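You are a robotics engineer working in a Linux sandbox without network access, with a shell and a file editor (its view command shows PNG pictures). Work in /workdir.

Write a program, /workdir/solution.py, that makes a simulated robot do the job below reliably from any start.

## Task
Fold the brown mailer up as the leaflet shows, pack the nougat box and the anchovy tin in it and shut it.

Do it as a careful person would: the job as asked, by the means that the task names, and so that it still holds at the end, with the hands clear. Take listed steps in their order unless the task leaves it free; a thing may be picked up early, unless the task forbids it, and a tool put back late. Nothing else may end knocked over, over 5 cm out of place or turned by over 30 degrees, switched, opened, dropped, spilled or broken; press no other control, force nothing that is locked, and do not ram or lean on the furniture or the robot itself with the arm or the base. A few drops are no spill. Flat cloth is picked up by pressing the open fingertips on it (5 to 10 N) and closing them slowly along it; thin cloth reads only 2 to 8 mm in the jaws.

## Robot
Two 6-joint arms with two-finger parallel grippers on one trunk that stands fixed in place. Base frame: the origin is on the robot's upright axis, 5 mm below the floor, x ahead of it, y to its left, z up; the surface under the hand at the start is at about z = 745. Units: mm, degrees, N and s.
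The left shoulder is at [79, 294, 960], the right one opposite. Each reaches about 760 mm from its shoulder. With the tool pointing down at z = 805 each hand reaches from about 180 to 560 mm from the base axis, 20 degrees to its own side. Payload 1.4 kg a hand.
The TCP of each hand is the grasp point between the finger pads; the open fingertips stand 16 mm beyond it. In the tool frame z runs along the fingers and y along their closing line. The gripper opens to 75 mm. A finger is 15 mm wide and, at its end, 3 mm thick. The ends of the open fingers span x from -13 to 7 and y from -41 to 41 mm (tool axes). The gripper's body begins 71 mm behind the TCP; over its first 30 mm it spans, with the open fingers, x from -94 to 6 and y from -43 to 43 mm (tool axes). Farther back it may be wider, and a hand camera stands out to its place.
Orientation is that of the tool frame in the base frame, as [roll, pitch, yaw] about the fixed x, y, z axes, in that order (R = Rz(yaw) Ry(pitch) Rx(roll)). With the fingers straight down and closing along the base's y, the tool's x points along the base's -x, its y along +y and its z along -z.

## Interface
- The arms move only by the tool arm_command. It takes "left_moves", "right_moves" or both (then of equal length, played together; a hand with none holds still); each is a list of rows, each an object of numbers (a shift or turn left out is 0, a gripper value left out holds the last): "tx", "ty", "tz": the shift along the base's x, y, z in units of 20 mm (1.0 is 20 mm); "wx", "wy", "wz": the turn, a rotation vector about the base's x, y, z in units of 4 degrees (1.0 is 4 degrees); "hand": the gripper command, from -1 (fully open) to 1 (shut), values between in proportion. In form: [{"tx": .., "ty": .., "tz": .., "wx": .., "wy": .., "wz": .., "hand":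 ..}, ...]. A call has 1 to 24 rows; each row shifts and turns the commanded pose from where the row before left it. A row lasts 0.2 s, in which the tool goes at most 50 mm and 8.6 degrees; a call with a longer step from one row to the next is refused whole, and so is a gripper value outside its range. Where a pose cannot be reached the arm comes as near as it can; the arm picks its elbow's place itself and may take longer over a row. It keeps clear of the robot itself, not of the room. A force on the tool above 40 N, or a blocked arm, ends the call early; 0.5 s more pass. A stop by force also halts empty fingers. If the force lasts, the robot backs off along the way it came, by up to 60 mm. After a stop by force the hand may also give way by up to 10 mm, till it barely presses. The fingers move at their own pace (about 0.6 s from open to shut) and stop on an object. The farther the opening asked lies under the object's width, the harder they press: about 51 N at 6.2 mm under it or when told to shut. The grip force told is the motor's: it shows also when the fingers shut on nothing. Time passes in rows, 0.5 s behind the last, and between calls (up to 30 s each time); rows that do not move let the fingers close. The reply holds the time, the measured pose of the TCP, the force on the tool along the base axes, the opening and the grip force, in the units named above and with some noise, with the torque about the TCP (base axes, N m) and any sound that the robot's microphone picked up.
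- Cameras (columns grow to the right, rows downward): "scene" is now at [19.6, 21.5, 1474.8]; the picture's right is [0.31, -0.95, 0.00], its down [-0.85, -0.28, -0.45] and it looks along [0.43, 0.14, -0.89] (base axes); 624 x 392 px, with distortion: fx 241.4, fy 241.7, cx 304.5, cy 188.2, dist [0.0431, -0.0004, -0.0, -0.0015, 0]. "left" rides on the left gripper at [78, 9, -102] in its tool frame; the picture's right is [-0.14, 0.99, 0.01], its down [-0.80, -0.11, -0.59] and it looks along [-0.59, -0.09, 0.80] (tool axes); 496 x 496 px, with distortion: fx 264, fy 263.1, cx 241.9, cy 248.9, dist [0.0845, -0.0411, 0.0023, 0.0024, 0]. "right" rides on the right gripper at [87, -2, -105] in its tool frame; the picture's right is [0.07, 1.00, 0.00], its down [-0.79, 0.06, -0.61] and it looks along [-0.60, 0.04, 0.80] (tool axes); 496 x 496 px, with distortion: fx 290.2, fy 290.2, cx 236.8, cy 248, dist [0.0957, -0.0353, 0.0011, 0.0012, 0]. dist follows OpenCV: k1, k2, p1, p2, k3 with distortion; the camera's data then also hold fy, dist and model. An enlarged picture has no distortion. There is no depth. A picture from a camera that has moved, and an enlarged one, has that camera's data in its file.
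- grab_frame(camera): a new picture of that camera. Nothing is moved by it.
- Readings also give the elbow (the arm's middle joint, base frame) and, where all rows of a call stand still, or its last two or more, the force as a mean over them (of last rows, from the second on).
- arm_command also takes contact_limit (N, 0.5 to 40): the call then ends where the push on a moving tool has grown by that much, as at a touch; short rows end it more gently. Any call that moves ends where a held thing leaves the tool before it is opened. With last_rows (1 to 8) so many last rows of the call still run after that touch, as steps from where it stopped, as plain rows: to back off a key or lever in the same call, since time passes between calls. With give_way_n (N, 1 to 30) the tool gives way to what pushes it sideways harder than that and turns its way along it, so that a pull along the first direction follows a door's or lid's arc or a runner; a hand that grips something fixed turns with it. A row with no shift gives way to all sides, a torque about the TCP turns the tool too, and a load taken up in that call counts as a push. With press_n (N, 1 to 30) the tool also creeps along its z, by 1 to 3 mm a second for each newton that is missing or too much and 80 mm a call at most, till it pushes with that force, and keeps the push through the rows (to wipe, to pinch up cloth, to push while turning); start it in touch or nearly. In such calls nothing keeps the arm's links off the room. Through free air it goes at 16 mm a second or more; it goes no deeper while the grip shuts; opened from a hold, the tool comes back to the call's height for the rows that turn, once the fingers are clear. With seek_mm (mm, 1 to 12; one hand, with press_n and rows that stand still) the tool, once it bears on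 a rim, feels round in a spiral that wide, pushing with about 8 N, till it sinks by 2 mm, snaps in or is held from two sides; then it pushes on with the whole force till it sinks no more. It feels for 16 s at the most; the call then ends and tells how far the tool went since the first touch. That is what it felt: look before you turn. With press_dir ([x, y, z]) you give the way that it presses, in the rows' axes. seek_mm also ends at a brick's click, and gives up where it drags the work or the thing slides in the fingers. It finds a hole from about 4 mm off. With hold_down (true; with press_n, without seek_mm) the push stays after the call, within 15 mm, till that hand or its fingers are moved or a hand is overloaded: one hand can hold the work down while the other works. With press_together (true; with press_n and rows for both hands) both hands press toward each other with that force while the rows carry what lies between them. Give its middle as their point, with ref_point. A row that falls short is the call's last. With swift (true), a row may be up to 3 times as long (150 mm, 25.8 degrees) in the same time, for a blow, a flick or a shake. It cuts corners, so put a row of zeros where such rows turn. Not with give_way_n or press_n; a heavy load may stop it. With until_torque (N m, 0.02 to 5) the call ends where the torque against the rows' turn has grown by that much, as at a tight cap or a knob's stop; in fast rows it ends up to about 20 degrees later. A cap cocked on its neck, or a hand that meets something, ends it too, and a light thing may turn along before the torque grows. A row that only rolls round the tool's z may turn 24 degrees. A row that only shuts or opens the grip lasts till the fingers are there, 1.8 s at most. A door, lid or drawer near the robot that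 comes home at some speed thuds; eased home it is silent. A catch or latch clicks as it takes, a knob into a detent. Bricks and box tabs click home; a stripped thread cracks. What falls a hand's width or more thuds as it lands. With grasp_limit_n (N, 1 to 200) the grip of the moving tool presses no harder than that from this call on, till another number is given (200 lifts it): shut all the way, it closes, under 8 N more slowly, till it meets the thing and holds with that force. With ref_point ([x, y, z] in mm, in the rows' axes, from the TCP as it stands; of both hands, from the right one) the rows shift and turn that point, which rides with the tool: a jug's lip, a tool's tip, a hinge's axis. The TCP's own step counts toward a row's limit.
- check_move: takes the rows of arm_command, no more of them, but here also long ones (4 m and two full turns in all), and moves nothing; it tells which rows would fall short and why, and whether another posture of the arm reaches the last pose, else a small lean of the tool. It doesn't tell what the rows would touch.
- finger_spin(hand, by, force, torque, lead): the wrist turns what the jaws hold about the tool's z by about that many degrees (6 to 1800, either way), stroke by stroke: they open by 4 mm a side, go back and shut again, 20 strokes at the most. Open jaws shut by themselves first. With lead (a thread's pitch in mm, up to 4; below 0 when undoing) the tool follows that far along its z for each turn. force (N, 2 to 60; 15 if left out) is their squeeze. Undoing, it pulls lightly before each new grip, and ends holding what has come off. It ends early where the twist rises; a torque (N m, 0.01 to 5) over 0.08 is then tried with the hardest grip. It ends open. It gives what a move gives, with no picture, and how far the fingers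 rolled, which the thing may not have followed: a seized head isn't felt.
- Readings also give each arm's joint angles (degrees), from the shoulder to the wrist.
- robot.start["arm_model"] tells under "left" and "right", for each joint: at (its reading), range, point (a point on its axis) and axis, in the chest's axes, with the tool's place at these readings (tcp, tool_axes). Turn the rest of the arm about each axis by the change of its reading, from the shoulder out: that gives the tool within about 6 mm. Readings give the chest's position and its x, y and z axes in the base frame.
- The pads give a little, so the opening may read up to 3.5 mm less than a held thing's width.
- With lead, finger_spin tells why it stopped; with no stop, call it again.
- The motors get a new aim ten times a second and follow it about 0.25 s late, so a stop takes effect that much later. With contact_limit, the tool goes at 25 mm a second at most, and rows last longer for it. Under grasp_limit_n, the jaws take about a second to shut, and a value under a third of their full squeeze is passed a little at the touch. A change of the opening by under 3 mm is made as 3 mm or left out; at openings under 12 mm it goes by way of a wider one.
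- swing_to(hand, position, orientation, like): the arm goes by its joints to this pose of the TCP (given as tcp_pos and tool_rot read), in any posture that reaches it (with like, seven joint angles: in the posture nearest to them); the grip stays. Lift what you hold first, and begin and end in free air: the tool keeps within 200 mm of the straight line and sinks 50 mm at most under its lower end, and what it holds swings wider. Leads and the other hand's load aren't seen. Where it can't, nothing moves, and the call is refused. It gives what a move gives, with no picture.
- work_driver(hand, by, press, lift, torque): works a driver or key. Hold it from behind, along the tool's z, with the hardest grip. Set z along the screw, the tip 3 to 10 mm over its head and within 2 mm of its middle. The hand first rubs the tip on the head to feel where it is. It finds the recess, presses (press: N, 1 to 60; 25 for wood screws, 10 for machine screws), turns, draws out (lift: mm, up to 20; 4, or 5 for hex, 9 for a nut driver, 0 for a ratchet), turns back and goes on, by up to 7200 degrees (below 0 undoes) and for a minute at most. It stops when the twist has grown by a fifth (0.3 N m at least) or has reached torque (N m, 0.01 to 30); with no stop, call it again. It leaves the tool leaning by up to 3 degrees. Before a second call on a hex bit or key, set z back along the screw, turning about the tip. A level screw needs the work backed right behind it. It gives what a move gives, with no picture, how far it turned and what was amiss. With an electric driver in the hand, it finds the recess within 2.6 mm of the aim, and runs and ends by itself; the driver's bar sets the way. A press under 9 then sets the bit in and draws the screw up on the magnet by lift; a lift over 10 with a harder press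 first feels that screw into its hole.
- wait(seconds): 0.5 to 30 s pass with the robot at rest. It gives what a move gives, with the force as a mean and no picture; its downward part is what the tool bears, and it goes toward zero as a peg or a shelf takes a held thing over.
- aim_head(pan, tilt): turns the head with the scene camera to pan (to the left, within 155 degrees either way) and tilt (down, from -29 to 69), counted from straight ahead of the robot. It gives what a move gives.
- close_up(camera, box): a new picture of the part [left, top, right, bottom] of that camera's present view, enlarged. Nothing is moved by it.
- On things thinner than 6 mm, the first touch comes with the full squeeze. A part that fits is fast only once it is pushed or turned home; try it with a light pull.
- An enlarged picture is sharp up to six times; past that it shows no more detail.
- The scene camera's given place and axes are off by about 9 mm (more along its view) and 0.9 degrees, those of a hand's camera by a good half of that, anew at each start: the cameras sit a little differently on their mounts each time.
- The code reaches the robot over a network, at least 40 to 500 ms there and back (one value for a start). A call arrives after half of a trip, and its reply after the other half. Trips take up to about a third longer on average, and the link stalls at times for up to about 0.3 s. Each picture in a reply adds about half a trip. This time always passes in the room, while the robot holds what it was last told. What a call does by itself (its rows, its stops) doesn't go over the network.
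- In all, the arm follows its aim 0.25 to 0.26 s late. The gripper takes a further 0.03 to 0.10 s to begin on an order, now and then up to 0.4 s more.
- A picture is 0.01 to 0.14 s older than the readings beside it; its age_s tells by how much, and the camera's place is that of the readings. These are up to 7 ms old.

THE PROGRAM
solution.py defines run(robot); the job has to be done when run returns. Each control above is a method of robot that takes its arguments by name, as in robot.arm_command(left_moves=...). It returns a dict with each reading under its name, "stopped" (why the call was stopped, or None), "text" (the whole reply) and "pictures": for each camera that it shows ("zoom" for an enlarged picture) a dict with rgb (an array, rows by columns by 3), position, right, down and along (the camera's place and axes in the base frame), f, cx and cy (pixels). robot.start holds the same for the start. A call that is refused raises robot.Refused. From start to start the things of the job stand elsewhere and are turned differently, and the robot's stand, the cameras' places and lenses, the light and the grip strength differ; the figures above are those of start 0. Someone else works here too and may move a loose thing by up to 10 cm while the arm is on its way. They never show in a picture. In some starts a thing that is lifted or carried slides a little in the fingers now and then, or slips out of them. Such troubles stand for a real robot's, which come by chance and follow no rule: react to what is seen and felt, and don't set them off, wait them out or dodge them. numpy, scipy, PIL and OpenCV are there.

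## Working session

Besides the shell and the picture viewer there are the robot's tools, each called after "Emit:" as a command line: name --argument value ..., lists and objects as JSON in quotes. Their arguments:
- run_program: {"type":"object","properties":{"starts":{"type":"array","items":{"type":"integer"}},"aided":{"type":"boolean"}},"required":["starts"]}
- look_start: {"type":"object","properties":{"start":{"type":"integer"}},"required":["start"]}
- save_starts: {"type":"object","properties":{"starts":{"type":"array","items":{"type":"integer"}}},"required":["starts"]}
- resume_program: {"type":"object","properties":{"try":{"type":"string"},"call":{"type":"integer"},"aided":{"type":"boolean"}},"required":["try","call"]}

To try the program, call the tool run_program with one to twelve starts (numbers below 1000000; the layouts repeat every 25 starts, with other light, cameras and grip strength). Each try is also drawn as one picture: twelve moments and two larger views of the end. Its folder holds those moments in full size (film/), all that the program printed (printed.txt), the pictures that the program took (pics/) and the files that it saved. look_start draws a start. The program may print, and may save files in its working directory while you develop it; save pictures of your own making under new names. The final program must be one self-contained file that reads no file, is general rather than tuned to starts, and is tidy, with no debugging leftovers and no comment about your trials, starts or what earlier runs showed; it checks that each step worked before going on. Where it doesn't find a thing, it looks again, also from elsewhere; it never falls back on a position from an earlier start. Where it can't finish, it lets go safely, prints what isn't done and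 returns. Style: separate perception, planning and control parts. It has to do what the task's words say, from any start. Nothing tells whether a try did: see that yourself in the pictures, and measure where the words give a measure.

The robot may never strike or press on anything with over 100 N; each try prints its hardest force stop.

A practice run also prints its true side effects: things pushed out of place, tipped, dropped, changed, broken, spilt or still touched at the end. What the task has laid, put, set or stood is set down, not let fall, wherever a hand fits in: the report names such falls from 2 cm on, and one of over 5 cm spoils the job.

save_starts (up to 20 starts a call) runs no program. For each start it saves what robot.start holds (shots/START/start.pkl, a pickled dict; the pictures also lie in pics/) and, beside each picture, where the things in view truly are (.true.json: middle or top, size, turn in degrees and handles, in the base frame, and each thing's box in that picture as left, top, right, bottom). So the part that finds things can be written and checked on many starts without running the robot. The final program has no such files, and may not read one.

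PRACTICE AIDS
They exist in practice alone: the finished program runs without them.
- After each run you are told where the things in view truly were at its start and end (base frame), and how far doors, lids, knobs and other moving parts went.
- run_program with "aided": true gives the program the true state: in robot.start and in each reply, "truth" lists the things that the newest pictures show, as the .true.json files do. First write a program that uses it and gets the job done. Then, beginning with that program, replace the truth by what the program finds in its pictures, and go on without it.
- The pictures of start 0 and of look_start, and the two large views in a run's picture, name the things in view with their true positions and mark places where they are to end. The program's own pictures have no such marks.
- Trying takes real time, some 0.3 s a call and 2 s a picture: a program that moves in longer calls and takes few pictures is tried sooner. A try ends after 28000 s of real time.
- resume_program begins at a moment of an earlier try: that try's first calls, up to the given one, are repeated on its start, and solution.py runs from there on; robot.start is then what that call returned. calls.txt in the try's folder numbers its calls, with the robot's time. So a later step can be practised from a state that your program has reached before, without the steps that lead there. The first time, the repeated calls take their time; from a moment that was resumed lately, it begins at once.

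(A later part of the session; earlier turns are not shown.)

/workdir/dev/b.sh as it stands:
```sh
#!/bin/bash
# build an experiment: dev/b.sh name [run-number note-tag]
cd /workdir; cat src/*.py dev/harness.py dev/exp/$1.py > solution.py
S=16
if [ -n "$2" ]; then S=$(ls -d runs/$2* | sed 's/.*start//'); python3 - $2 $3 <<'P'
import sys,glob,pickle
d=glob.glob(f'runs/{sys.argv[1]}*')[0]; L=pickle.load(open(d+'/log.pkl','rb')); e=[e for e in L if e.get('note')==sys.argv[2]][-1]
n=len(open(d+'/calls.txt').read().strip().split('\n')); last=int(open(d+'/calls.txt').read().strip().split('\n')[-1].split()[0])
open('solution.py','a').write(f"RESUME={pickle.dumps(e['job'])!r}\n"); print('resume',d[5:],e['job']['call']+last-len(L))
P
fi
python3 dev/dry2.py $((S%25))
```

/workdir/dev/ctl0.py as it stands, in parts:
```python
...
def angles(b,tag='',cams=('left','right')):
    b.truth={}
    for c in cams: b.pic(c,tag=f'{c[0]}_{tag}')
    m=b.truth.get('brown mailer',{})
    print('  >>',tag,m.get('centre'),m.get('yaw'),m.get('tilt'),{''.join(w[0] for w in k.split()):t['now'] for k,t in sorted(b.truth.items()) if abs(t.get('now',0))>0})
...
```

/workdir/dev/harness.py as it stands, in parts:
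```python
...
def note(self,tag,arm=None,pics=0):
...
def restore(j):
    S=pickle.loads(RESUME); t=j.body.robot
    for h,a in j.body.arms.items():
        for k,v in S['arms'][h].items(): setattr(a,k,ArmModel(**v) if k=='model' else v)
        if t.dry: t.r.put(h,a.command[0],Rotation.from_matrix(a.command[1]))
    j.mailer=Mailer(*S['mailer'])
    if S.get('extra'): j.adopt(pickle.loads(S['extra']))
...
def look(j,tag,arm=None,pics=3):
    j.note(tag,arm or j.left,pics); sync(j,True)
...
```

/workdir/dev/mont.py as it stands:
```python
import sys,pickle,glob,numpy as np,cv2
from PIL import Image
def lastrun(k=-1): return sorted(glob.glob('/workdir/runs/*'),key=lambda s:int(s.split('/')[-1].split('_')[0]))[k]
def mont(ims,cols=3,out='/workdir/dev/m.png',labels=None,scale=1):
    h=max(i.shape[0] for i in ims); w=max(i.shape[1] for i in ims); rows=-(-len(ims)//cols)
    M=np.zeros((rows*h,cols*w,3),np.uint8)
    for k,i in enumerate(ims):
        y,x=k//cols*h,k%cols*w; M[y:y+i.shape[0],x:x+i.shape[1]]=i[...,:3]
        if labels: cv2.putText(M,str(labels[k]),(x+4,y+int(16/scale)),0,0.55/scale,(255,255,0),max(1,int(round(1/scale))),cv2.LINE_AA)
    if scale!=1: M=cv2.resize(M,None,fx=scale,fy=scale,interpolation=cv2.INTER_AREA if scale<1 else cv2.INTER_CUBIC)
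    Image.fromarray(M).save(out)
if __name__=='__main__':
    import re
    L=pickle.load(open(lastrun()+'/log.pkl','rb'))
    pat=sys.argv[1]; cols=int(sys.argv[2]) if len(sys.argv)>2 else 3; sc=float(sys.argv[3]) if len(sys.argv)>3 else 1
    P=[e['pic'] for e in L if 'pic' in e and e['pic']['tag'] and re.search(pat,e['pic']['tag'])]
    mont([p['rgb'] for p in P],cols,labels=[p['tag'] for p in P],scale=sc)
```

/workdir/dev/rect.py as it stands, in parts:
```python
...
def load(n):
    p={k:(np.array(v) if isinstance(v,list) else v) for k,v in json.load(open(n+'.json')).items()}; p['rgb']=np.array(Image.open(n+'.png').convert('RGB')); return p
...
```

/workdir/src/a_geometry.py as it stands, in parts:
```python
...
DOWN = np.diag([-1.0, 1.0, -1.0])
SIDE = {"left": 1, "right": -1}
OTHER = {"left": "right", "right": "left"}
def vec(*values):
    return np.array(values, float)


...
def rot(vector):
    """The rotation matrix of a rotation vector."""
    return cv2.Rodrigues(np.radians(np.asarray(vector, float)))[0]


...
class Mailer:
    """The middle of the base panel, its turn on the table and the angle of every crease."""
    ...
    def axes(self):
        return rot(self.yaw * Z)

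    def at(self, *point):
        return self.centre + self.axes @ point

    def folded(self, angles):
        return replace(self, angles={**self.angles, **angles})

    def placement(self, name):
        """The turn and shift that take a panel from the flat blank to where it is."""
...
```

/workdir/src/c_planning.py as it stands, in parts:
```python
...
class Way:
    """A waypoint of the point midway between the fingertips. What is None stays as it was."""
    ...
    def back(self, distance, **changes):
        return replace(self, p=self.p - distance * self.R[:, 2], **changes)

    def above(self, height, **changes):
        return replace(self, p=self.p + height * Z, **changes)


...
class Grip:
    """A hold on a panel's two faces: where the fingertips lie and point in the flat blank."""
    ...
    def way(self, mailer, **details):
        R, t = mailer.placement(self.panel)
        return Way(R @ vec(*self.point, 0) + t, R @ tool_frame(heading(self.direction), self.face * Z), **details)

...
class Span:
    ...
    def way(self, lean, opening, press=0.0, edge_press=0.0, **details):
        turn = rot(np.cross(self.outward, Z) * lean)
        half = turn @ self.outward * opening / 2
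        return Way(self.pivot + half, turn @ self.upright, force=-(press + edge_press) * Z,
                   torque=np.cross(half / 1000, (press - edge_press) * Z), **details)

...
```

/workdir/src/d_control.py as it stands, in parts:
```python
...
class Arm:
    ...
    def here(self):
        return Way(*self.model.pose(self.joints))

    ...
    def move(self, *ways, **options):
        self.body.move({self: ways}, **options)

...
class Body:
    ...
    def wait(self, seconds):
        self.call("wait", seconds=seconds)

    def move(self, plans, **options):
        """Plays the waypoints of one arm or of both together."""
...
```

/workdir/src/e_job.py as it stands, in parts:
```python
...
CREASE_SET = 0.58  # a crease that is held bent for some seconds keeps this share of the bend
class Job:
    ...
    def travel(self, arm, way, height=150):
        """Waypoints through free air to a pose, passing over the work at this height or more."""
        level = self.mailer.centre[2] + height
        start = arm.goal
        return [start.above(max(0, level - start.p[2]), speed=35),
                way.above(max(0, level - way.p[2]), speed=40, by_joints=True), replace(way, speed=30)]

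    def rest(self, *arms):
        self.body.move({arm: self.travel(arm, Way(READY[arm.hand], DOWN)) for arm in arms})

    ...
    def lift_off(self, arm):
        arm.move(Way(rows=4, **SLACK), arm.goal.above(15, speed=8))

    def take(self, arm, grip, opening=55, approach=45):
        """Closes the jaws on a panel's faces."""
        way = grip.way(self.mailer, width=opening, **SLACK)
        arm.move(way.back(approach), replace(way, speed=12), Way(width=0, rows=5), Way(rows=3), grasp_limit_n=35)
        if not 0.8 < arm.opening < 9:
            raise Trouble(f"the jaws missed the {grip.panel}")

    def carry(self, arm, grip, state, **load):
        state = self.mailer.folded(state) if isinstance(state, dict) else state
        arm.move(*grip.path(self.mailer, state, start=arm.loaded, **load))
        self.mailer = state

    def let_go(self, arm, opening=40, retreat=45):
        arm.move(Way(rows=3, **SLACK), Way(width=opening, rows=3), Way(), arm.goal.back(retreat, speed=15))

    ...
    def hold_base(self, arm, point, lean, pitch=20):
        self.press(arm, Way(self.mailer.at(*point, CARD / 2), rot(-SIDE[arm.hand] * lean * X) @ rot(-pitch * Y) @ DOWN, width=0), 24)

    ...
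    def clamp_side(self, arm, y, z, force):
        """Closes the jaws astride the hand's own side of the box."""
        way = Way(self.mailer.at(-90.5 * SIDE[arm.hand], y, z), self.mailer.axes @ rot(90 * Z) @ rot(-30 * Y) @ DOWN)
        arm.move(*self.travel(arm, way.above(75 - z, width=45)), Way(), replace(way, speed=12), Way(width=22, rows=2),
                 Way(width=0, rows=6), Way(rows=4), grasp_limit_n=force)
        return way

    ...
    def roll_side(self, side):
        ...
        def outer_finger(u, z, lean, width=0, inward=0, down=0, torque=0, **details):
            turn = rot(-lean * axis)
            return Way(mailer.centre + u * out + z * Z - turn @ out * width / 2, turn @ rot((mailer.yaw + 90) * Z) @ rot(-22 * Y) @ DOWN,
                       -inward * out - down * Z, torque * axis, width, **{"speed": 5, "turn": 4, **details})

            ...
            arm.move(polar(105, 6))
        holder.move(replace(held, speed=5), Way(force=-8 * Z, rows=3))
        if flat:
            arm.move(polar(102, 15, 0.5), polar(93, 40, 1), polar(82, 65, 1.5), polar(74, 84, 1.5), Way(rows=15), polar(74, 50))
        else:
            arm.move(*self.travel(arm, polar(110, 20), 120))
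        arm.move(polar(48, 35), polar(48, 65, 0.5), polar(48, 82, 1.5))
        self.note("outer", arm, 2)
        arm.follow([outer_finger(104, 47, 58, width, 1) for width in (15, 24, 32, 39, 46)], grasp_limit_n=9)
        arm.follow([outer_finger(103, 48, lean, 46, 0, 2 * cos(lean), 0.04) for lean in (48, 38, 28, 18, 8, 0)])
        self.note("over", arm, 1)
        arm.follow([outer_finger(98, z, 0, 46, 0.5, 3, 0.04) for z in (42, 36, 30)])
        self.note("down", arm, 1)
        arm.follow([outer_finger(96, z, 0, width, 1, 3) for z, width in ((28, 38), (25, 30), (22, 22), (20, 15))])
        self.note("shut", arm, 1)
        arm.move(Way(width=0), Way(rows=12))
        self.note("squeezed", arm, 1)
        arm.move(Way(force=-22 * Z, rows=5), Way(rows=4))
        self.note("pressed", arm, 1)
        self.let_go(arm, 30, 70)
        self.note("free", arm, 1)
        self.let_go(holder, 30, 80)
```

Emit:
resume_program --try "041_start16" --call 273 --aided true

```text
start 16: the program ran to its end; ended at 538 s after 50 calls; force stops 0; side effects: none; picture: runs/048_start16/film.png
truly, at the start (base frame, mm): brown mailer middle [385.0, -4.0, 736.0], turned -90.0 degrees; nougat box middle [308.0, -323.0, 743.0], turned 109.0 degrees; brown mailer inside top [389.0, -4.0, 738.0], turned -90.0 degrees; anchovy tin middle [465.0, 285.0, 745.0], turned 5.0 degrees; brown mailer right wall top middle [386.0, -162.0, 736.0], turned to -0.0 degrees (shut 90.0, open 0.0); brown mailer right inner wall middle [386.0, -195.0, 736.0], turned to 0.0 degrees (shut 90.0, open 0.0); brown mailer right outer wall middle [385.0, -128.0, 736.0], turned to -0.0 degrees (shut 90.0, open 0.0); brown mailer right front ear middle [302.0, -118.0, 736.0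], turned to -0.0 degrees (shut 90.0, open 0.0); brown mailer right back ear middle [468.0, -117.0, 736.0], turned to -0.0 degrees (shut 90.0, open 0.0); brown mailer front wall middle [300.0, -5.0, 736.0], turned to 0.0 degrees (shut 90.0, open 0.0); brown mailer back wall middle [469.0, -4.0, 736.0], turned to -0.0 degrees (shut 90.0, open 0.0); brown mailer right lid wing middle [553.0, -108.0, 736.0], turned to 0.0 degrees (shut 90.0, open 0.0); steel barrel middle [381.0, 660.0, 782.0], turned -66.0 degrees; brown mailer lid middle [552.0, -3.0, 736.0], turned to -0.0 degrees (shut 90.0, open 0.0); mailer leaflet middle [501.0, -462.0, 867.0], turned -118.0 degrees; brown mailer left front ear middle [301.0, 109.0, 736.0], turned to -0.0 degrees (shut 90.0, open 0.0)
truly, at the end (base frame, mm): brown mailer middle [410.0, 41.0, 736.0], turned -88.0 degrees; nougat box middle [308.0, -323.0, 743.0], turned 109.0 degrees; brown mailer inside top [414.0, 41.0, 738.0], turned -88.0 degrees; anchovy tin middle [485.0, 441.0, 745.0], turned 0.0 degrees; brown mailer right wall top middle [415.0, -89.0, 787.0], turned to 57.7 degrees (shut 90.0, open 0.0); brown mailer right inner wall middle [414.0, -63.0, 807.0], turned to 36.1 degrees (shut 90.0, open 0.0); brown mailer left inner wall middle [401.0, 232.0, 737.0], turned to -0.0 degrees (shut 90.0, open 0.0); brown mailer right front ear middle [381.0, -51.0, 767.0], turned to 87.1 degrees (shut 90.0, open 0.0); brown mailer right outer wall middle [414.0, -71.0, 760.0], turned to 51.8 degrees (shut 90.0, open 0.0); brown mailer left wall top middle [403.0, 199.0, 736.0], turned to 0.0 degrees (shut 90.0, open 0.0); brown mailer left front ear middle [374.0, 130.0, 767.0], turned to 87.6 degrees (shut 90.0, open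 0.0); brown mailer right lid wing middle [510.0, -59.0, 833.0], turned to -1.5 degrees (shut 90.0, open 0.0); brown mailer right back ear middle [445.0, -50.0, 766.0], turned to 84.5 degrees (shut 90.0, open 0.0); brown mailer left outer wall middle [404.0, 165.0, 736.0], turned to 0.3 degrees (shut 90.0, open 0.0); brown mailer left lid wing middle [501.0, 149.0, 833.0], turned to -0.7 degrees (shut 90.0, open 0.0); brown mailer left back ear middle [437.0, 134.0, 766.0], turned to 85.2 degrees (shut 90.0, open 0.0)
truly, parts that move: brown mailer right wall top turns from 90 (shut) to 0 (open) degrees: -0 at the start, -0 to 99.2 on the way, 57.7 at the end; brown mailer right inner wall turns from 90 (shut) to 0 (open) degrees: 0 at the start, 0 to 64 on the way, 36.1 at the end; brown mailer right outer wall turns from 90 (shut) to 0 (open) degrees: -0 at the start, -0 to 90.4 on the way, 51.8 at the end; brown mailer right front ear turns from 90 (shut) to 0 (open) degrees: -0 at the start, -0 to 90.1 on the way, 87.1 at the end; brown mailer right back ear turns from 90 (shut) to 0 (open) degrees: -0 at the start, -0 to 90.1 on the way, 84.5 at the end; brown mailer front wall turns from 90 (shut) to 0 (open) degrees: 0 at the start, 0 to 86.5 on the way, 86.5 at the end; brown mailer back wall turns from 90 (shut) to 0 (open) degrees: -0 at the start, -0 to 87.7 on the way, 87.5 at the end; brown mailer right lid wing turns from 90 (shut) to 0 (open) degrees: 0 at the start, -1.5 to 0 on the way, -1.5 at the end
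```

```bash
cd /workdir; cat $(ls -d runs/*|tail -1)/out.txt
```

```text
turned #3 t467 l e[-2 1 1] F[0 0 0] w2.5 | 410 39 -88 bw=88 fw=86 lbe=89 lfe=88 l=-44 rbe=83 rfe=87 tf=-3
set #5 t470 l e[6 -4 4] F[0 0 0] w30.5 | 410 39 -88 lbe=85
clamped #8 t479 l e[-1 0 -1] F[0 0 0] w2.5 | 411 37 -88 lfe=89 rlw=-2
outer #15 t500 r e[-1 0 -1] F[0 1 0] w0.0 | 411 41 -87 lbe=89 rbe=88 row=82
over #28 t514 r e[2 5 3] F[0 0 -3] w45.9 | 410 41 -87 rfe=90 riw=14 row=90 rwt=99
down #32 t516 r e[-1 2 -2] F[0 0 -3] w45.9 | 410 41 -87 riw=37
shut #37 t521 r e[0 7 1] F[0 0 -3] w23.5 | 410 41 -87 riw=63
squeezed #39 t525 r e[0 7 1] F[0 0 -3] w23.5 | 410 41 -87 rwt=97
pressed #41 t527 r e[-2 5 -3] F[0  0 -22] w23.8 | 410 41 -87 
free #43 t530 r e[4 2 1] F[0 0 0] w29.7 | 410 41 -88 rbe=85 rfe=87 riw=38 row=56 rwt=61
right #46 t538 l e[-1 0 2] F[0 0 0] w30.5 | 410 41 -88 lbe=85 riw=36 row=52 rwt=58
```

```bash
cd /workdir && python3 - <<'E'
s=open('src/e_job.py').read()
s=s.replace("for width in (15, 24, 32, 39, 46)], grasp_limit_n=9)","for width in (15, 24, 32, 39, 46)], grasp_limit_n=40)")
s=s.replace("for z in (42, 36, 30)])","for z in (42, 35, 28, 21, 18)])").replace("outer_finger(96, z, 0, width, 1, 3) for z, width in ((28, 38), (25, 30), (22, 22), (20, 15))","outer_finger(96, 17, 0, width, 1) for width in (38, 30, 22, 15)")
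s=s.replace('''        arm.move(Way(force=-22 * Z, rows=5), Way(rows=4))
        self.note("pressed", arm, 1)
''','')
open('src/e_job.py','w').write(s)
E
dev/b.sh h2 041 ears
```

```text
resume 041_start16 273
dry done
```

Emit:
resume_program --try "041_start16" --call 273 --aided true

```text
start 16: the program ran to its end; ended at 603 s after 93 calls; force stops 0; side effects: none; picture: runs/049_start16/film.png
truly, at the start (base frame, mm): brown mailer middle [385.0, -4.0, 736.0], turned -90.0 degrees; nougat box middle [308.0, -323.0, 743.0], turned 109.0 degrees; brown mailer inside top [389.0, -4.0, 738.0], turned -90.0 degrees; anchovy tin middle [465.0, 285.0, 745.0], turned 5.0 degrees; brown mailer right wall top middle [386.0, -162.0, 736.0], turned to -0.0 degrees (shut 90.0, open 0.0); brown mailer right inner wall middle [386.0, -195.0, 736.0], turned to 0.0 degrees (shut 90.0, open 0.0); brown mailer right outer wall middle [385.0, -128.0, 736.0], turned to -0.0 degrees (shut 90.0, open 0.0); brown mailer right front ear middle [302.0, -118.0, 736.0], turned to -0.0 degrees (shut 90.0, open 0.0); brown mailer right back ear middle [468.0, -117.0, 736.0], turned to -0.0 degrees (shut 90.0, open 0.0); brown mailer front wall middle [300.0, -5.0, 736.0], turned to 0.0 degrees (shut 90.0, open 0.0); brown mailer back wall middle [469.0, -4.0, 736.0], turned to -0.0 degrees (shut 90.0, open 0.0); brown mailer right lid wing middle [553.0, -108.0, 736.0], turned to 0.0 degrees (shut 90.0, open 0.0); steel barrel middle [381.0, 660.0, 782.0], turned -66.0 degrees; brown mailer lid middle [552.0, -3.0, 736.0], turned to -0.0 degrees (shut 90.0, open 0.0); mailer leaflet middle [501.0, -462.0, 867.0], turned -118.0 degrees; brown mailer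 left front ear middle [301.0, 109.0, 736.0], turned to -0.0 degrees (shut 90.0, open 0.0)
truly, at the end (base frame, mm): brown mailer middle [406.0, 34.0, 736.0], turned -88.0 degrees; nougat box middle [308.0, -323.0, 743.0], turned 109.0 degrees; brown mailer inside top [410.0, 34.0, 738.0], turned -88.0 degrees; anchovy tin middle [485.0, 441.0, 745.0], turned 0.0 degrees; brown mailer right wall top middle [409.0, -56.0, 798.0], turned to 69.6 degrees (shut 90.0, open 0.0); brown mailer right front ear middle [377.0, -57.0, 767.0], turned to 89.5 degrees (shut 90.0, open 0.0); brown mailer right outer wall middle [409.0, -59.0, 767.0], turned to 89.8 degrees (shut 90.0, open 0.0); brown mailer right inner wall middle [409.0, -52.0, 769.0], turned to 109.1 degrees (shut 90.0, open 0.0); brown mailer left wall top middle [403.0, 124.0, 798.0], turned to 69.7 degrees (shut 90.0, open 0.0); brown mailer right lid wing middle [508.0, -67.0, 831.0], turned to -1.5 degrees (shut 90.0, open 0.0); brown mailer right back ear middle [441.0, -55.0, 767.0], turned to 89.5 degrees (shut 90.0, open 0.0); brown mailer left front ear middle [371.0, 123.0, 767.0], turned to 89.5 degrees (shut 90.0, open 0.0); brown mailer left outer wall middle [403.0, 127.0, 767.0], turned to 89.7 degrees (shut 90.0, open 0.0); brown mailer left inner wall middle [404.0, 120.0, 770.0], turned to 107.6 degrees (shut 90.0, open 0.0); brown mailer left lid wing middle [501.0, 141.0, 832.0], turned to -0.7 degrees (shut 90.0, open 0.0); mailer leaflet middle [501.0, -462.0, 867.0], turned -118.0 degrees
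truly, parts that move: brown mailer right wall top turns from 90 (shut) to 0 (open) degrees: -0 at the start, -1.4 to 96.8 on the way, 69.6 at the end; brown mailer right inner wall turns from 90 (shut) to 0 (open) degrees: 0 at the start, -1.1 to 110.8 on the way, 109.1 at the end; brown mailer right outer wall turns from 90 (shut) to 0 (open) degrees: -0 at the start, -0 to 90.4 on the way, 89.8 at the end; brown mailer right front ear turns from 90 (shut) to 0 (open) degrees: -0 at the start, -0 to 90.4 on the way, 89.5 at the end; brown mailer right back ear turns from 90 (shut) to 0 (open) degrees: -0 at the start, -0 to 90.3 on the way, 89.5 at the end; brown mailer front wall turns from 90 (shut) to 0 (open) degrees: 0 at the start, 0 to 86.8 on the way, 85.9 at the end; brown mailer back wall turns from 90 (shut) to 0 (open) degrees: -0 at the start, -0 to 86.4 on the way, 85.7 at the end; brown mailer right lid wing turns from 90 (shut) to 0 (open) degrees: 0 at the start, -1.5 to 0 on the way, -1.5 at the end
```

```bash
cd /workdir; cat $(ls -d runs/*|tail -1)/out.txt
```

```text
turned #3 t467 l e[-2 0 3] F[0 0 0] w2.5 | 409 39 -89 tilt1 bw=86 fw=87 lbe=90 lfe=87 l=-44 rbe=83 rfe=87 tf=-3
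set #5 t471 l e[6 -4 4] F[0 0 0] w30.5 | 408 39 -89 lbe=85
clamped #8 t480 l e[-1 0 -1] F[0 0 0] w2.2 | 409 37 -88 lfe=89 rlw=-2
outer #15 t501 r e[-1 1 0] F[0 1 0] w0.0 | 408 40 -88 lbe=89 rbe=88 rfe=88 row=83
over #28 t514 r e[0 4 2] F[-1 0 -3] w45.9 | 406 41 -89 lfe=90 rbe=90 rfe=90 riw=18 row=90 rwt=97
down #34 t518 r e[-1 1 -2] F[0 0 -3] w45.9 | 406 41 -89 riw=50
shut #39 t523 r e[1 5 0] F[0 -1 0] w16.0 | 407 42 -89 riw=97 rwt=74
squeezed #41 t527 r e[2 2 1] F[0 -1 0] w8.7 | 407 42 -89 riw=110 rwt=70
free #43 t530 r e[2 3 0] F[0 0 0] w29.7 | 407 42 -89 riw=108
right #46 t536 l e[1 2 1] F[0 0 0] w29.7 | 407 42 -89 lbe=85 lfe=88
clamped #52 t546 r e[-2 3 1] F[0 0 0] w8.4 | 406 42 -88 riw=111
outer #59 t567 l e[-3 0 1] F[0 -1 0] w0.0 | 406 34 -88 tilt2 lbe=87 low=76
over #72 t580 l e[-4 -3 0] F[-1 0 -4] w46.2 | 406 34 -88 lbe=90 lfe=90 liw=21 low=90 lwt=97 riw=109 rwt=71
down #78 t585 l e[0 0 0] F[0 1 -3] w46.5 | 406 34 -88 liw=48
shut #83 t590 l e[2 -7 2] F[0 1 0] w16.8 | 406 34 -88 liw=92 lwt=78
squeezed #85 t593 l e[2 -3 3] F[0 1 0] w8.7 | 406 34 -88 liw=112 lwt=68
free #87 t596 l e[5 -2 3] F[0 0 0] w30.0 | 406 34 -88 liw=108 lwt=70
left #90 t603 l e[1 0 2] F[0 0 0] w30.0 | 406 34 -88 rwt=70
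```

```bash
cd /workdir && python3 - <<'E'
import pickle
L=pickle.load(open('runs/049_start16/log.pkl','rb'))
print(set(k for e in L for k in e)); print(L[40]['text'][-400:])
print([ (i,e['text'][-200:]) for i,e in enumerate(L) if 'click' in e.get('text','') or 'sound' in e.get('text','')])
E
cat > dev/exp/h5.py <<'E'
def go(j):
    restore(j); b=j.body; L,R=j.left,j.right; t=b.robot
    for a in (R,L):
        s=SIDE[a.hand]
        w=Way(j.mailer.at(-89*s,0,64),j.mailer.axes@rot((90-90*s)*Z)@DOWN,width=30)
        a.move(*j.travel(a,w.above(15)),Way(rows=2),replace(w,speed=4))
        for f in (8,16,26):
            a.move(Way(force=-f*Z,rows=4),Way(rows=6)); j.note(f'p{f}',a,1)
        j.lift_off(a); j.note('off',a,1); j.rest(a)
    look(j,'pressed')
E
dev/b.sh h5 049 left
```

```text
{'right_grip_width', "right joints allow a turn about the tool's z of", 'right_torque', 'left_mean force', 'chest position', '2.90 times; it has an f, cx and cy of its own', 'right_ft_force', 'left_elbow', 'note', 'right_tcp_pos', 'head pan, tilt', 'right_elbow', 'truth', '2.93 times; it has an f, cx and cy of its own', 'right_joint angles', 'job', 'left_tcp_pos', 'kw', 'right_mean force', 'chest axes', 'right_tool_rot', "left joints allow a turn about the tool's z of", 'pic', 'left_torque', 'stopped', 'time_s', 'state', 'left_joint angles', 'call', 'taken', 'left_ft_force', 'left_grip_width', 'left_grip_force', 'text', 'right_grip_force', 'left_tool_rot'}
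e: [2.9, 3.77, -1.04]
right_torque: [-0.17, 0.07, -0.24]
right_grip_width: 8.7
right_grip_force: 39.2
right_joint angles: [35.6, 40.3, 0.0, 100.8, 22.9, 99.3, 32.6]
right_elbow: [215.0, -188.9, 1161.1]
right joints allow a turn about the tool's z of: [80.0, -150.0]
chest position: [-0.2, -0.0, 960.1]
chest axes: [[1.0, 0.0, 0.0002], [0.0, 1.0, 0.0], [-0.0002, 0.0, 1.0]]
head pan, tilt: [5.0, 62.0]
[]
resume 049_start16 363
dry done
```

Emit:
resume_program --try "049_start16" --call 363 --aided true

```text
start 16: the program ran to its end; ended at 645 s after 26 calls; force stops 0; side effects: none; picture: runs/050_start16/film.png
truly, at the start (base frame, mm): brown mailer middle [385.0, -4.0, 736.0], turned -90.0 degrees; nougat box middle [308.0, -323.0, 743.0], turned 109.0 degrees; brown mailer inside top [389.0, -4.0, 738.0], turned -90.0 degrees; anchovy tin middle [465.0, 285.0, 745.0], turned 5.0 degrees; brown mailer right wall top middle [386.0, -162.0, 736.0], turned to -0.0 degrees (shut 90.0, open 0.0); brown mailer right inner wall middle [386.0, -195.0, 736.0], turned to 0.0 degrees (shut 90.0, open 0.0); brown mailer right outer wall middle [385.0, -128.0, 736.0], turned to -0.0 degrees (shut 90.0, open 0.0); brown mailer right front ear middle [302.0, -118.0, 736.0], turned to -0.0 degrees (shut 90.0, open 0.0); brown mailer right back ear middle [468.0, -117.0, 736.0], turned to -0.0 degrees (shut 90.0, open 0.0); brown mailer front wall middle [300.0, -5.0, 736.0], turned to 0.0 degrees (shut 90.0, open 0.0); brown mailer back wall middle [469.0, -4.0, 736.0], turned to -0.0 degrees (shut 90.0, open 0.0); brown mailer right lid wing middle [553.0, -108.0, 736.0], turned to 0.0 degrees (shut 90.0, open 0.0); steel barrel middle [381.0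, 660.0, 782.0], turned -66.0 degrees; brown mailer lid middle [552.0, -3.0, 736.0], turned to -0.0 degrees (shut 90.0, open 0.0); mailer leaflet middle [501.0, -462.0, 867.0], turned -118.0 degrees; brown mailer left front ear middle [301.0, 109.0, 736.0], turned to -0.0 degrees (shut 90.0, open 0.0)
truly, at the end (base frame, mm): brown mailer middle [405.0, 26.0, 736.0], turned -87.0 degrees; nougat box middle [308.0, -323.0, 743.0], turned 109.0 degrees; brown mailer inside top [409.0, 27.0, 738.0], turned -87.0 degrees; anchovy tin middle [485.0, 441.0, 745.0], turned 0.0 degrees; brown mailer right wall top middle [409.0, -64.0, 798.0], turned to 69.6 degrees (shut 90.0, open 0.0); brown mailer right front ear middle [377.0, -65.0, 767.0], turned to 89.5 degrees (shut 90.0, open 0.0); brown mailer right outer wall middle [409.0, -67.0, 767.0], turned to 89.8 degrees (shut 90.0, open 0.0); brown mailer right inner wall middle [409.0, -60.0, 769.0], turned to 108.6 degrees (shut 90.0, open 0.0); brown mailer right lid wing middle [508.0, -73.0, 832.0], turned to -1.4 degrees (shut 90.0, open 0.0); brown mailer right back ear middle [442.0, -62.0, 767.0], turned to 89.5 degrees (shut 90.0, open 0.0); brown mailer left wall top middle [400.0, 117.0, 798.0], turned to 69.8 degrees (shut 90.0, open 0.0); brown mailer left front ear middle [368.0, 115.0, 767.0], turned to 89.5 degrees (shut 90.0, open 0.0); brown mailer left outer wall middle [400.0, 120.0, 767.0], turned to 89.7 degrees (shut 90.0, open 0.0); brown mailer left lid wing middle [498.0, 136.0, 832.0], turned to -0.7 degrees (shut 90.0, open 0.0); brown mailer left inner wall middle [400.0, 112.0, 770.0], turned to 107.0 degrees (shut 90.0, open 0.0); mailer leaflet middle [501.0, -462.0, 867.0], turned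 -118.0 degrees
truly, parts that move: brown mailer right wall top turns from 90 (shut) to 0 (open) degrees: -0 at the start, -1.4 to 96.8 on the way, 69.6 at the end; brown mailer right inner wall turns from 90 (shut) to 0 (open) degrees: 0 at the start, -1.1 to 110.8 on the way, 108.6 at the end; brown mailer right outer wall turns from 90 (shut) to 0 (open) degrees: -0 at the start, -0 to 90.4 on the way, 89.8 at the end; brown mailer right front ear turns from 90 (shut) to 0 (open) degrees: -0 at the start, -0 to 90.4 on the way, 89.5 at the end; brown mailer right back ear turns from 90 (shut) to 0 (open) degrees: -0 at the start, -0 to 90.3 on the way, 89.5 at the end; brown mailer front wall turns from 90 (shut) to 0 (open) degrees: 0 at the start, 0 to 86.8 on the way, 86 at the end; brown mailer back wall turns from 90 (shut) to 0 (open) degrees: -0 at the start, -0 to 86.4 on the way, 85.7 at the end; brown mailer right lid wing turns from 90 (shut) to 0 (open) degrees: 0 at the start, -1.5 to 0 on the way, -1.4 at the end
```

```bash
cd /workdir; cat $(ls -d runs/*|tail -1)/out.txt; python3 dev/mont.py '^s_|_off' 3 1
```

```text
p8 #3 t612 r e[-7  3 -20] F[0 0 -8] w30.0 | 406 32 -88 bw=86 fw=86 lfe=90 liw=108 low=90 lwt=70 l=-44 rbe=90 rfe=90 riw=109 rlw=-2 row=90 rwt=70
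p16 #5 t614 r e[-13  3 -42] F[0  0 -16] w30.0 | 406 32 -88 
p26 #7 t617 r e[-22  0 -61] F[0  0 -26] w30.2 | 405 30 -88 
off #9 t619 r e[-1 7 0] F[0 0 0] w30.0 | 405 27 -87 
p8 #14 t633 l e[-4 -2 -5] F[0 0 -8] w30.0 | 405 27 -87 lbe=90 tf=-3
p16 #16 t635 l e[-6 -1 -9] F[0  0 -16] w30.0 | 405 26 -87 
p26 #18 t638 l e[-7 -1 -11] F[0  0 -26] w29.7 | 405 26 -87 
off #20 t640 l e[4 -5 3] F[0 0 0] w30.0 | 405 26 -87 
pressed #22 t644 l e[1 1 3] F[0 0 0] w30.0 | 405 26 -87 
```

View /workdir/dev/m.png

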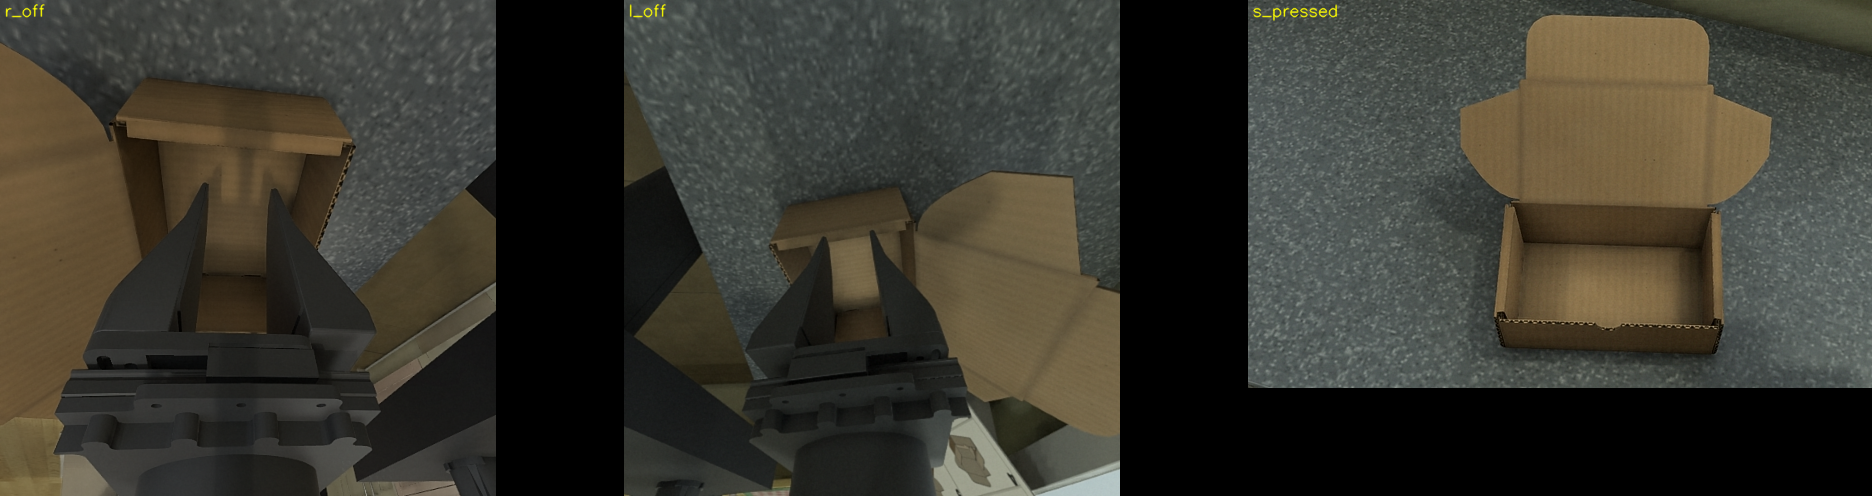

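```bash
cd /workdir && cat > dev/exp/h5.py <<'E'
def go(j):
    restore(j); b=j.body; L,R=j.left,j.right; t=b.robot
    def show(tag,a):
        if t.dry: return
        t.truth={}; t.grab_frame(camera=a.hand); T=t.truth
        print(tag,'t%.0f'%t.last['time_s'],[T[a.hand+k]['now'] for k in(' outer wall',' wall top',' inner wall')],a.opening,b.readings[a.hand+'_grip_force'],(a.here.p-j.mailer.centre)@j.mailer.axes)
    for a,f in ((R,5),(L,9)):
        w=j.clamp_side(a,8,34,f); show('clamped',a)
        for z,F in ((6,6),(12,12),(20,16)):
            a.move(w.above(-z,force=-F*Z,speed=2),Way(rows=3)); show(f'z{z}',a)
        j.let_go(a,30,70); show('free',a); j.rest(a)
    look(j,'pressed')
E
dev/b.sh h5 049 left
```

```text
resume 049_start16 363
dry done
```

Emit:
resume_program --try "049_start16" --call 363 --aided true

```text
start 16: the program ran to its end; ended at 646 s after 28 calls; force stops 0; side effects: none; picture: runs/051_start16/film.png
truly, at the start (base frame, mm): brown mailer middle [385.0, -4.0, 736.0], turned -90.0 degrees; nougat box middle [308.0, -323.0, 743.0], turned 109.0 degrees; brown mailer inside top [389.0, -4.0, 738.0], turned -90.0 degrees; anchovy tin middle [465.0, 285.0, 745.0], turned 5.0 degrees; brown mailer right wall top middle [386.0, -162.0, 736.0], turned to -0.0 degrees (shut 90.0, open 0.0); brown mailer right inner wall middle [386.0, -195.0, 736.0], turned to 0.0 degrees (shut 90.0, open 0.0); brown mailer right outer wall middle [385.0, -128.0, 736.0], turned to -0.0 degrees (shut 90.0, open 0.0); brown mailer right front ear middle [302.0, -118.0, 736.0], turned to -0.0 degrees (shut 90.0, open 0.0); brown mailer right back ear middle [468.0, -117.0, 736.0], turned to -0.0 degrees (shut 90.0,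 open 0.0); brown mailer front wall middle [300.0, -5.0, 736.0], turned to 0.0 degrees (shut 90.0, open 0.0); brown mailer back wall middle [469.0, -4.0, 736.0], turned to -0.0 degrees (shut 90.0, open 0.0); brown mailer right lid wing middle [553.0, -108.0, 736.0], turned to 0.0 degrees (shut 90.0, open 0.0); steel barrel middle [381.0, 660.0, 782.0], turned -66.0 degrees; brown mailer lid middle [552.0, -3.0, 736.0], turned to -0.0 degrees (shut 90.0, open 0.0); mailer leaflet middle [501.0, -462.0, 867.0], turned -118.0 degrees; brown mailer left front ear middle [301.0, 109.0, 736.0], turned to -0.0 degrees (shut 90.0, open 0.0)
truly, at the end (base frame, mm): brown mailer middle [403.0, 41.0, 736.0], turned -89.0 degrees; nougat box middle [308.0, -323.0, 743.0], turned 109.0 degrees; brown mailer inside top [407.0, 41.0, 738.0], turned -89.0 degrees; anchovy tin middle [485.0, 441.0, 745.0], turned 0.0 degrees; brown mailer right wall top middle [404.0, -49.0, 798.0], turned to 80.2 degrees (shut 90.0, open 0.0); brown mailer right outer wall middle [404.0, -53.0, 767.0], turned to 89.6 degrees (shut 90.0, open 0.0); brown mailer left wall top middle [401.0, 131.0, 798.0], turned to 80.9 degrees (shut 90.0, open 0.0); brown mailer right inner wall middle [404.0, -46.0, 768.0], turned to 99.0 degrees (shut 90.0, open 0.0); brown mailer right lid wing middle [497.0, -62.0, 834.0], turned to -1.4 degrees (shut 90.0, open 0.0); brown mailer right back ear middle [435.0, -49.0, 766.0], turned to 89.5 degrees (shut 90.0, open 0.0); brown mailer left outer wall middle [401.0, 134.0, 767.0], turned to 89.6 degrees (shut 90.0, open 0.0); brown mailer left lid wing middle [493.0, 147.0, 835.0], turned to -0.7 degrees (shut 90.0, open 0.0); brown mailer left inner wall middle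 [401.0, 127.0, 768.0], turned to 98.4 degrees (shut 90.0, open 0.0); brown mailer left back ear middle [432.0, 131.0, 766.0], turned to 89.5 degrees (shut 90.0, open 0.0); mailer leaflet middle [501.0, -462.0, 867.0], turned -118.0 degrees; brown mailer front wall middle [348.0, 40.0, 766.0], turned to 89.2 degrees (shut 90.0, open 0.0)
truly, parts that move: brown mailer right wall top turns from 90 (shut) to 0 (open) degrees: -0 at the start, -0 to 80.2 on the way, 80.2 at the end; brown mailer right inner wall turns from 90 (shut) to 0 (open) degrees: 0 at the start, 0 to 112.4 on the way, 99 at the end; brown mailer right outer wall turns from 90 (shut) to 0 (open) degrees: -0 at the start, -0 to 90.4 on the way, 89.6 at the end; brown mailer right front ear turns from 90 (shut) to 0 (open) degrees: -0 at the start, -0 to 90 on the way, 89.5 at the end; brown mailer right back ear turns from 90 (shut) to 0 (open) degrees: -0 at the start, -0 to 90 on the way, 89.5 at the end; brown mailer front wall turns from 90 (shut) to 0 (open) degrees: 0 at the start, 0 to 89.2 on the way, 89.2 at the end; brown mailer back wall turns from 90 (shut) to 0 (open) degrees: -0 at the start, -0 to 89.1 on the way, 89.1 at the end; brown mailer right lid wing turns from 90 (shut) to 0 (open) degrees: 0 at the start, -1.5 to 0 on the way, -1.4 at the end
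```

```bash
cd /workdir; cat $(ls -d runs/*|tail -1)/out.txt
```

```text
clamped t612 [90.1, 67.5, 112.4] 8.7 23.7 [87.8  6.1 35.7]
z6 t614 [90.1, 67.6, 112.4] 8.7 23.7 [89.4  6.1 34.8]
z12 t615 [90.2, 68.1, 111.9] 8.7 23.8 [89.8  5.7 33.8]
NOTE 8 ['heard: click, click']
z20 t618 [90.4, 80.1, 100.2] 9.0 25.7 [91.7  4.1 27.4]
free t621 [89.6, 80.2, 99.6] 30.0 0.0 [ 87.4 -22.2  77. ]
clamped t633 [89.9, 72.4, 107.7] 9.0 12.0 [-90.4   7.8  32. ]
z6 t635 [89.8, 74.9, 105.3] 9.2 12.6 [-90.5   6.3  29.9]
NOTE 18 ['heard: click, click']
z12 t637 [89.9, 80.6, 99.7] 9.5 10.7 [-89.8   5.7  20.7]
z20 t639 [89.8, 80.8, 99.5] 9.5 11.1 [-90.1   4.1   7.8]
free t642 [89.6, 80.9, 98.4] 30.2 0.1 [-87.5 -22.4  78.8]
pressed #24 t646 l e[1 -1 2] F[0 0 0] w30.2 | 403 41 -89 fw=89 lbe=90 liw=98 low=90 lwt=81 rbe=90 rfe=90 riw=99 row=90 rwt=80
```

```bash
cd /workdir && python3 - <<'E'
import pickle
L=pickle.load(open('runs/051_start16/log.pkl','rb'))
print([(i,e['heard']) for i,e in enumerate(L) if 'heard' in e])
s=open('src/e_job.py').read()
if 'def fold_wing' not in s:
  s+='''
    def fold_wing(self, side, goal=165):
        arm, name = self.body.arms[side], f"{side} lid wing"
        lid = self.mailer.angles["lid"]
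        R = self.mailer.axes @ rot(90 * Z) @ rot(-40 * Y) @ rot(-50 * SIDE[side] * X) @ DOWN

        def tip(wing, give, force=0.0, depth=38):
            turn, shift = self.mailer.folded({name: wing, "lid": lid + give}).placement(name)
            return Way(turn @ vec(-SIDE[side] * (81.7 + depth), 157, -4) + shift, R, force * turn[:, 2], width=0, speed=8)

        arm.move(*self.travel(arm, tip(-15, 0, depth=80), 200), tip(-22, 0))
        arm.move(tip(0, 0), tip(25, 8, 1), tip(50, 10, 1.5), tip(75, 4, 2))
        self.note("w75", arm, 2)
        for wing, give in ((100, -4), (125, -14), (145, -22), (goal, -28), (goal, -28), (goal, -28)):
            arm.move(tip(wing, give, 2.5), Way(rows=2))
            self.note(f"w{wing}", arm, 2)
        arm.move(tip(140, -18, 1.5), tip(115, -6, 0.5), tip(95, 0), tip(75, 0), tip(65, 0, depth=90))

    def fold_tuck(self, goal=120):
        arm = self.left
        grip = Grip("tuck", (0, 247), -60, -1)
        arm.move(*self.travel(arm, grip.way(self.mailer, width=45).back(45), 200))
        self.take(arm, grip, 45)
        wall = self.mailer.angles["back wall"]
        self.carry(arm, grip, {"lid": 108 - goal - wall, "tuck": goal})
        self.body.wait(5)
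        self.note("tucked", arm, 2)
        self.carry(arm, grip, {"lid": 30 - wall, "tuck": CREASE_SET * goal})
        self.let_go(arm, 30, 60)
'''
  open('src/e_job.py','w').write(s)
E
cat > dev/exp/h6.py <<'E'
def go(j):
    restore(j); b=j.body; L,R=j.left,j.right; t=b.robot
    for side in SIDE:
        H=b.arms[OTHER[side]]
        j.clamp_side(H,-5,20,35); H.move(Way(force=-15*Z,rows=3))
        j.fold_wing(side); j.let_go(H,30,70); j.rest(L,R); look(j,'wing'+side[0])
    j.mailer.angles['front wall']-=4
    j.shift(Mailer(vec(405,20,736.3),0)); j.rest(L); look(j,'C')
    j.hold_base(R,(0,-15),12); j.fold_tuck(); j.lift_off(R); j.rest(L,R); look(j,'tuck')
E
dev/b.sh h6 051 pressed
```

```text
[(7, 'click, click'), (17, 'click, click')]
resume 051_start16 387
dry done
```

Emit:
resume_program --try "051_start16" --call 387 --aided true

```text
start 16: the program ran to its end; ended at 783 s after 86 calls; force stops 0; side effects: none; picture: runs/052_start16/film.png
truly, at the start (base frame, mm): brown mailer middle [385.0, -4.0, 736.0], turned -90.0 degrees; nougat box middle [308.0, -323.0, 743.0], turned 109.0 degrees; brown mailer inside top [389.0, -4.0, 738.0], turned -90.0 degrees; anchovy tin middle [465.0, 285.0, 745.0], turned 5.0 degrees; brown mailer right wall top middle [386.0, -162.0, 736.0], turned to -0.0 degrees (shut 90.0, open 0.0); brown mailer right inner wall middle [386.0, -195.0, 736.0], turned to 0.0 degrees (shut 90.0, open 0.0); brown mailer right outer wall middle [385.0, -128.0, 736.0], turned to -0.0 degrees (shut 90.0, open 0.0); brown mailer right front ear middle [302.0, -118.0, 736.0], turned to -0.0 degrees (shut 90.0, open 0.0); brown mailer right back ear middle [468.0, -117.0, 736.0], turned to -0.0 degrees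 (shut 90.0, open 0.0); brown mailer front wall middle [300.0, -5.0, 736.0], turned to 0.0 degrees (shut 90.0, open 0.0); brown mailer back wall middle [469.0, -4.0, 736.0], turned to -0.0 degrees (shut 90.0, open 0.0); brown mailer right lid wing middle [553.0, -108.0, 736.0], turned to 0.0 degrees (shut 90.0, open 0.0); steel barrel middle [381.0, 660.0, 782.0], turned -66.0 degrees; brown mailer lid middle [552.0, -3.0, 736.0], turned to -0.0 degrees (shut 90.0, open 0.0); mailer leaflet middle [501.0, -462.0, 867.0], turned -118.0 degrees; brown mailer left front ear middle [301.0, 109.0, 736.0], turned to -0.0 degrees (shut 90.0, open 0.0)
truly, at the end (base frame, mm): brown mailer middle [403.0, 16.0, 736.0], turned 0.0 degrees; nougat box middle [308.0, -323.0, 743.0], turned 109.0 degrees; brown mailer inside top [403.0, 20.0, 738.0], turned 0.0 degrees; anchovy tin middle [485.0, 441.0, 745.0], turned 0.0 degrees; brown mailer tuck flap middle [404.0, 158.0, 876.0], turned to 67.3 degrees (shut 90.0, open 0.0); brown mailer left lid wing middle [304.0, 111.0, 835.0], turned to 35.3 degrees (shut 90.0, open 0.0); brown mailer lid middle [404.0, 117.0, 823.0], turned to -59.1 degrees (shut 90.0, open 0.0); brown mailer left front ear middle [313.0, -13.0, 766.0], turned to 89.5 degrees (shut 90.0, open 0.0); brown mailer front wall middle [403.0, -38.0, 766.0], turned to 89.3 degrees (shut 90.0, open 0.0); brown mailer left wall top middle [313.0, 17.0, 798.0], turned to 82.5 degrees (shut 90.0, open 0.0); brown mailer left inner wall middle [317.0, 17.0, 768.0], turned to 96.8 degrees (shut 90.0, open 0.0); brown mailer left outer wall middle [310.0, 17.0, 767.0], turned to 89.6 degrees (shut 90.0, open 0.0); mailer leaflet middle [501.0, -462.0, 867.0], turned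 -118.0 degrees; brown mailer right lid wing middle [482.0, 105.0, 843.0], turned to 99.1 degrees (shut 90.0, open 0.0); brown mailer left back ear middle [313.0, 48.0, 766.0], turned to 89.5 degrees (shut 90.0, open 0.0); brown mailer right front ear middle [493.0, -15.0, 766.0], turned to 89.5 degrees (shut 90.0, open 0.0)
truly, parts that move: brown mailer right wall top turns from 90 (shut) to 0 (open) degrees: -0 at the start, -0 to 81.7 on the way, 81.5 at the end; brown mailer right inner wall turns from 90 (shut) to 0 (open) degrees: 0 at the start, 0 to 112.4 on the way, 98.5 at the end; brown mailer right outer wall turns from 90 (shut) to 0 (open) degrees: -0 at the start, -0 to 90.4 on the way, 89.6 at the end; brown mailer right front ear turns from 90 (shut) to 0 (open) degrees: -0 at the start, -0 to 90 on the way, 89.5 at the end; brown mailer right back ear turns from 90 (shut) to 0 (open) degrees: -0 at the start, -0 to 90 on the way, 89.5 at the end; brown mailer front wall turns from 90 (shut) to 0 (open) degrees: 0 at the start, 0 to 89.5 on the way, 89.3 at the end; brown mailer back wall turns from 90 (shut) to 0 (open) degrees: -0 at the start, -0 to 90.5 on the way, 89.3 at the end; brown mailer right lid wing turns from 90 (shut) to 0 (open) degrees: 0 at the start, -1.5 to 172 on the way, 99.1 at the end
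```

```bash
cd /workdir; cat $(ls -d runs/*|tail -1)/out.txt; python3 dev/mont.py '^s_' 2 0.8
```

```text
w75 #5 t664 l e[0 2 1] F[0 -2 0] w0.0 | 402 40 -88 tilt1 bw=90 fw=89 lbe=90 liw=98 llw=48 low=90 lwt=81 l=-34 rbe=90 rfe=90 riw=99 row=90 rwt=81
w100 #8 t666 l e[4 7 -2] F[0 -2 0] w0.0 | 402 40 -88 tilt2 llw=53
w125 #11 t668 l e[7 12 -3] F[1 -2 -1] w0.0 | 403 39 -89 tilt1 llw=57 l=-36 tf=-3
w145 #14 t669 l e[9 13 -2] F[1 -1 -2] w0.0 | 404 39 -89 tilt1 llw=62 l=-39
w165 #17 t671 l e[6 13 -5] F[1 -1 -2] w0.0 | 404 39 -90 tilt1 llw=64
w165 #20 t672 l e[6 13 -5] F[1 -1 -2] w0.0 | 405 39 -90 tilt1 
w165 #23 t674 l e[6 13 -5] F[1 -1 -2] w0.0 | 405 39 -90 tilt1 
wingl #28 t685 l e[1 -1 1] F[0 0 0] w0.0 | 404 39 -89 llw=35 l=-36
w75 #37 t704 r e[-2 -1 -2] F[0 2 0] w0.0 | 404 37 -89 tilt1 lfe=90 lwt=82 rlw=66
w100 #40 t705 r e[1 1 1] F[0 2 0] w0.0 | 405 37 -89 tilt1 l=-41 rlw=95
w125 #43 t707 r e[-2 0 -3] F[1 2 -1] w0.0 | 405 37 -89 tilt1 l=-50 rlw=126
w145 #46 t709 r e[-2 -1 -5] F[1 1 -2] w0.0 | 405 37 -89 l=-54 rlw=155
w165 #49 t711 r e[-1 -5 -4] F[1 1 -2] w0.0 | 405 37 -89 l=-64 rlw=172
w165 #52 t712 r e[0 -5 -4] F[1 1 -2] w0.0 | 405 37 -89 
w165 #55 t714 r e[0 -5 -4] F[1 1 -2] w0.0 | 405 37 -89 
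wingr #60 t725 l e[0 -1 1] F[0 0 0] w30.0 | 405 37 -89 liw=97 rlw=99
C #68 t746 l e[0 0 4] F[0 0 0] w40.3 | 403 17 -1 l=-45
tucked #77 t771 l e[1 0 8] F[0 0 0] w2.5 | 403 16 0 l=-99 tf=116
tuck #83 t783 l e[1 -1 4] F[0 0 0] w30.2 | 403 16 0 l=-59 tf=67
```

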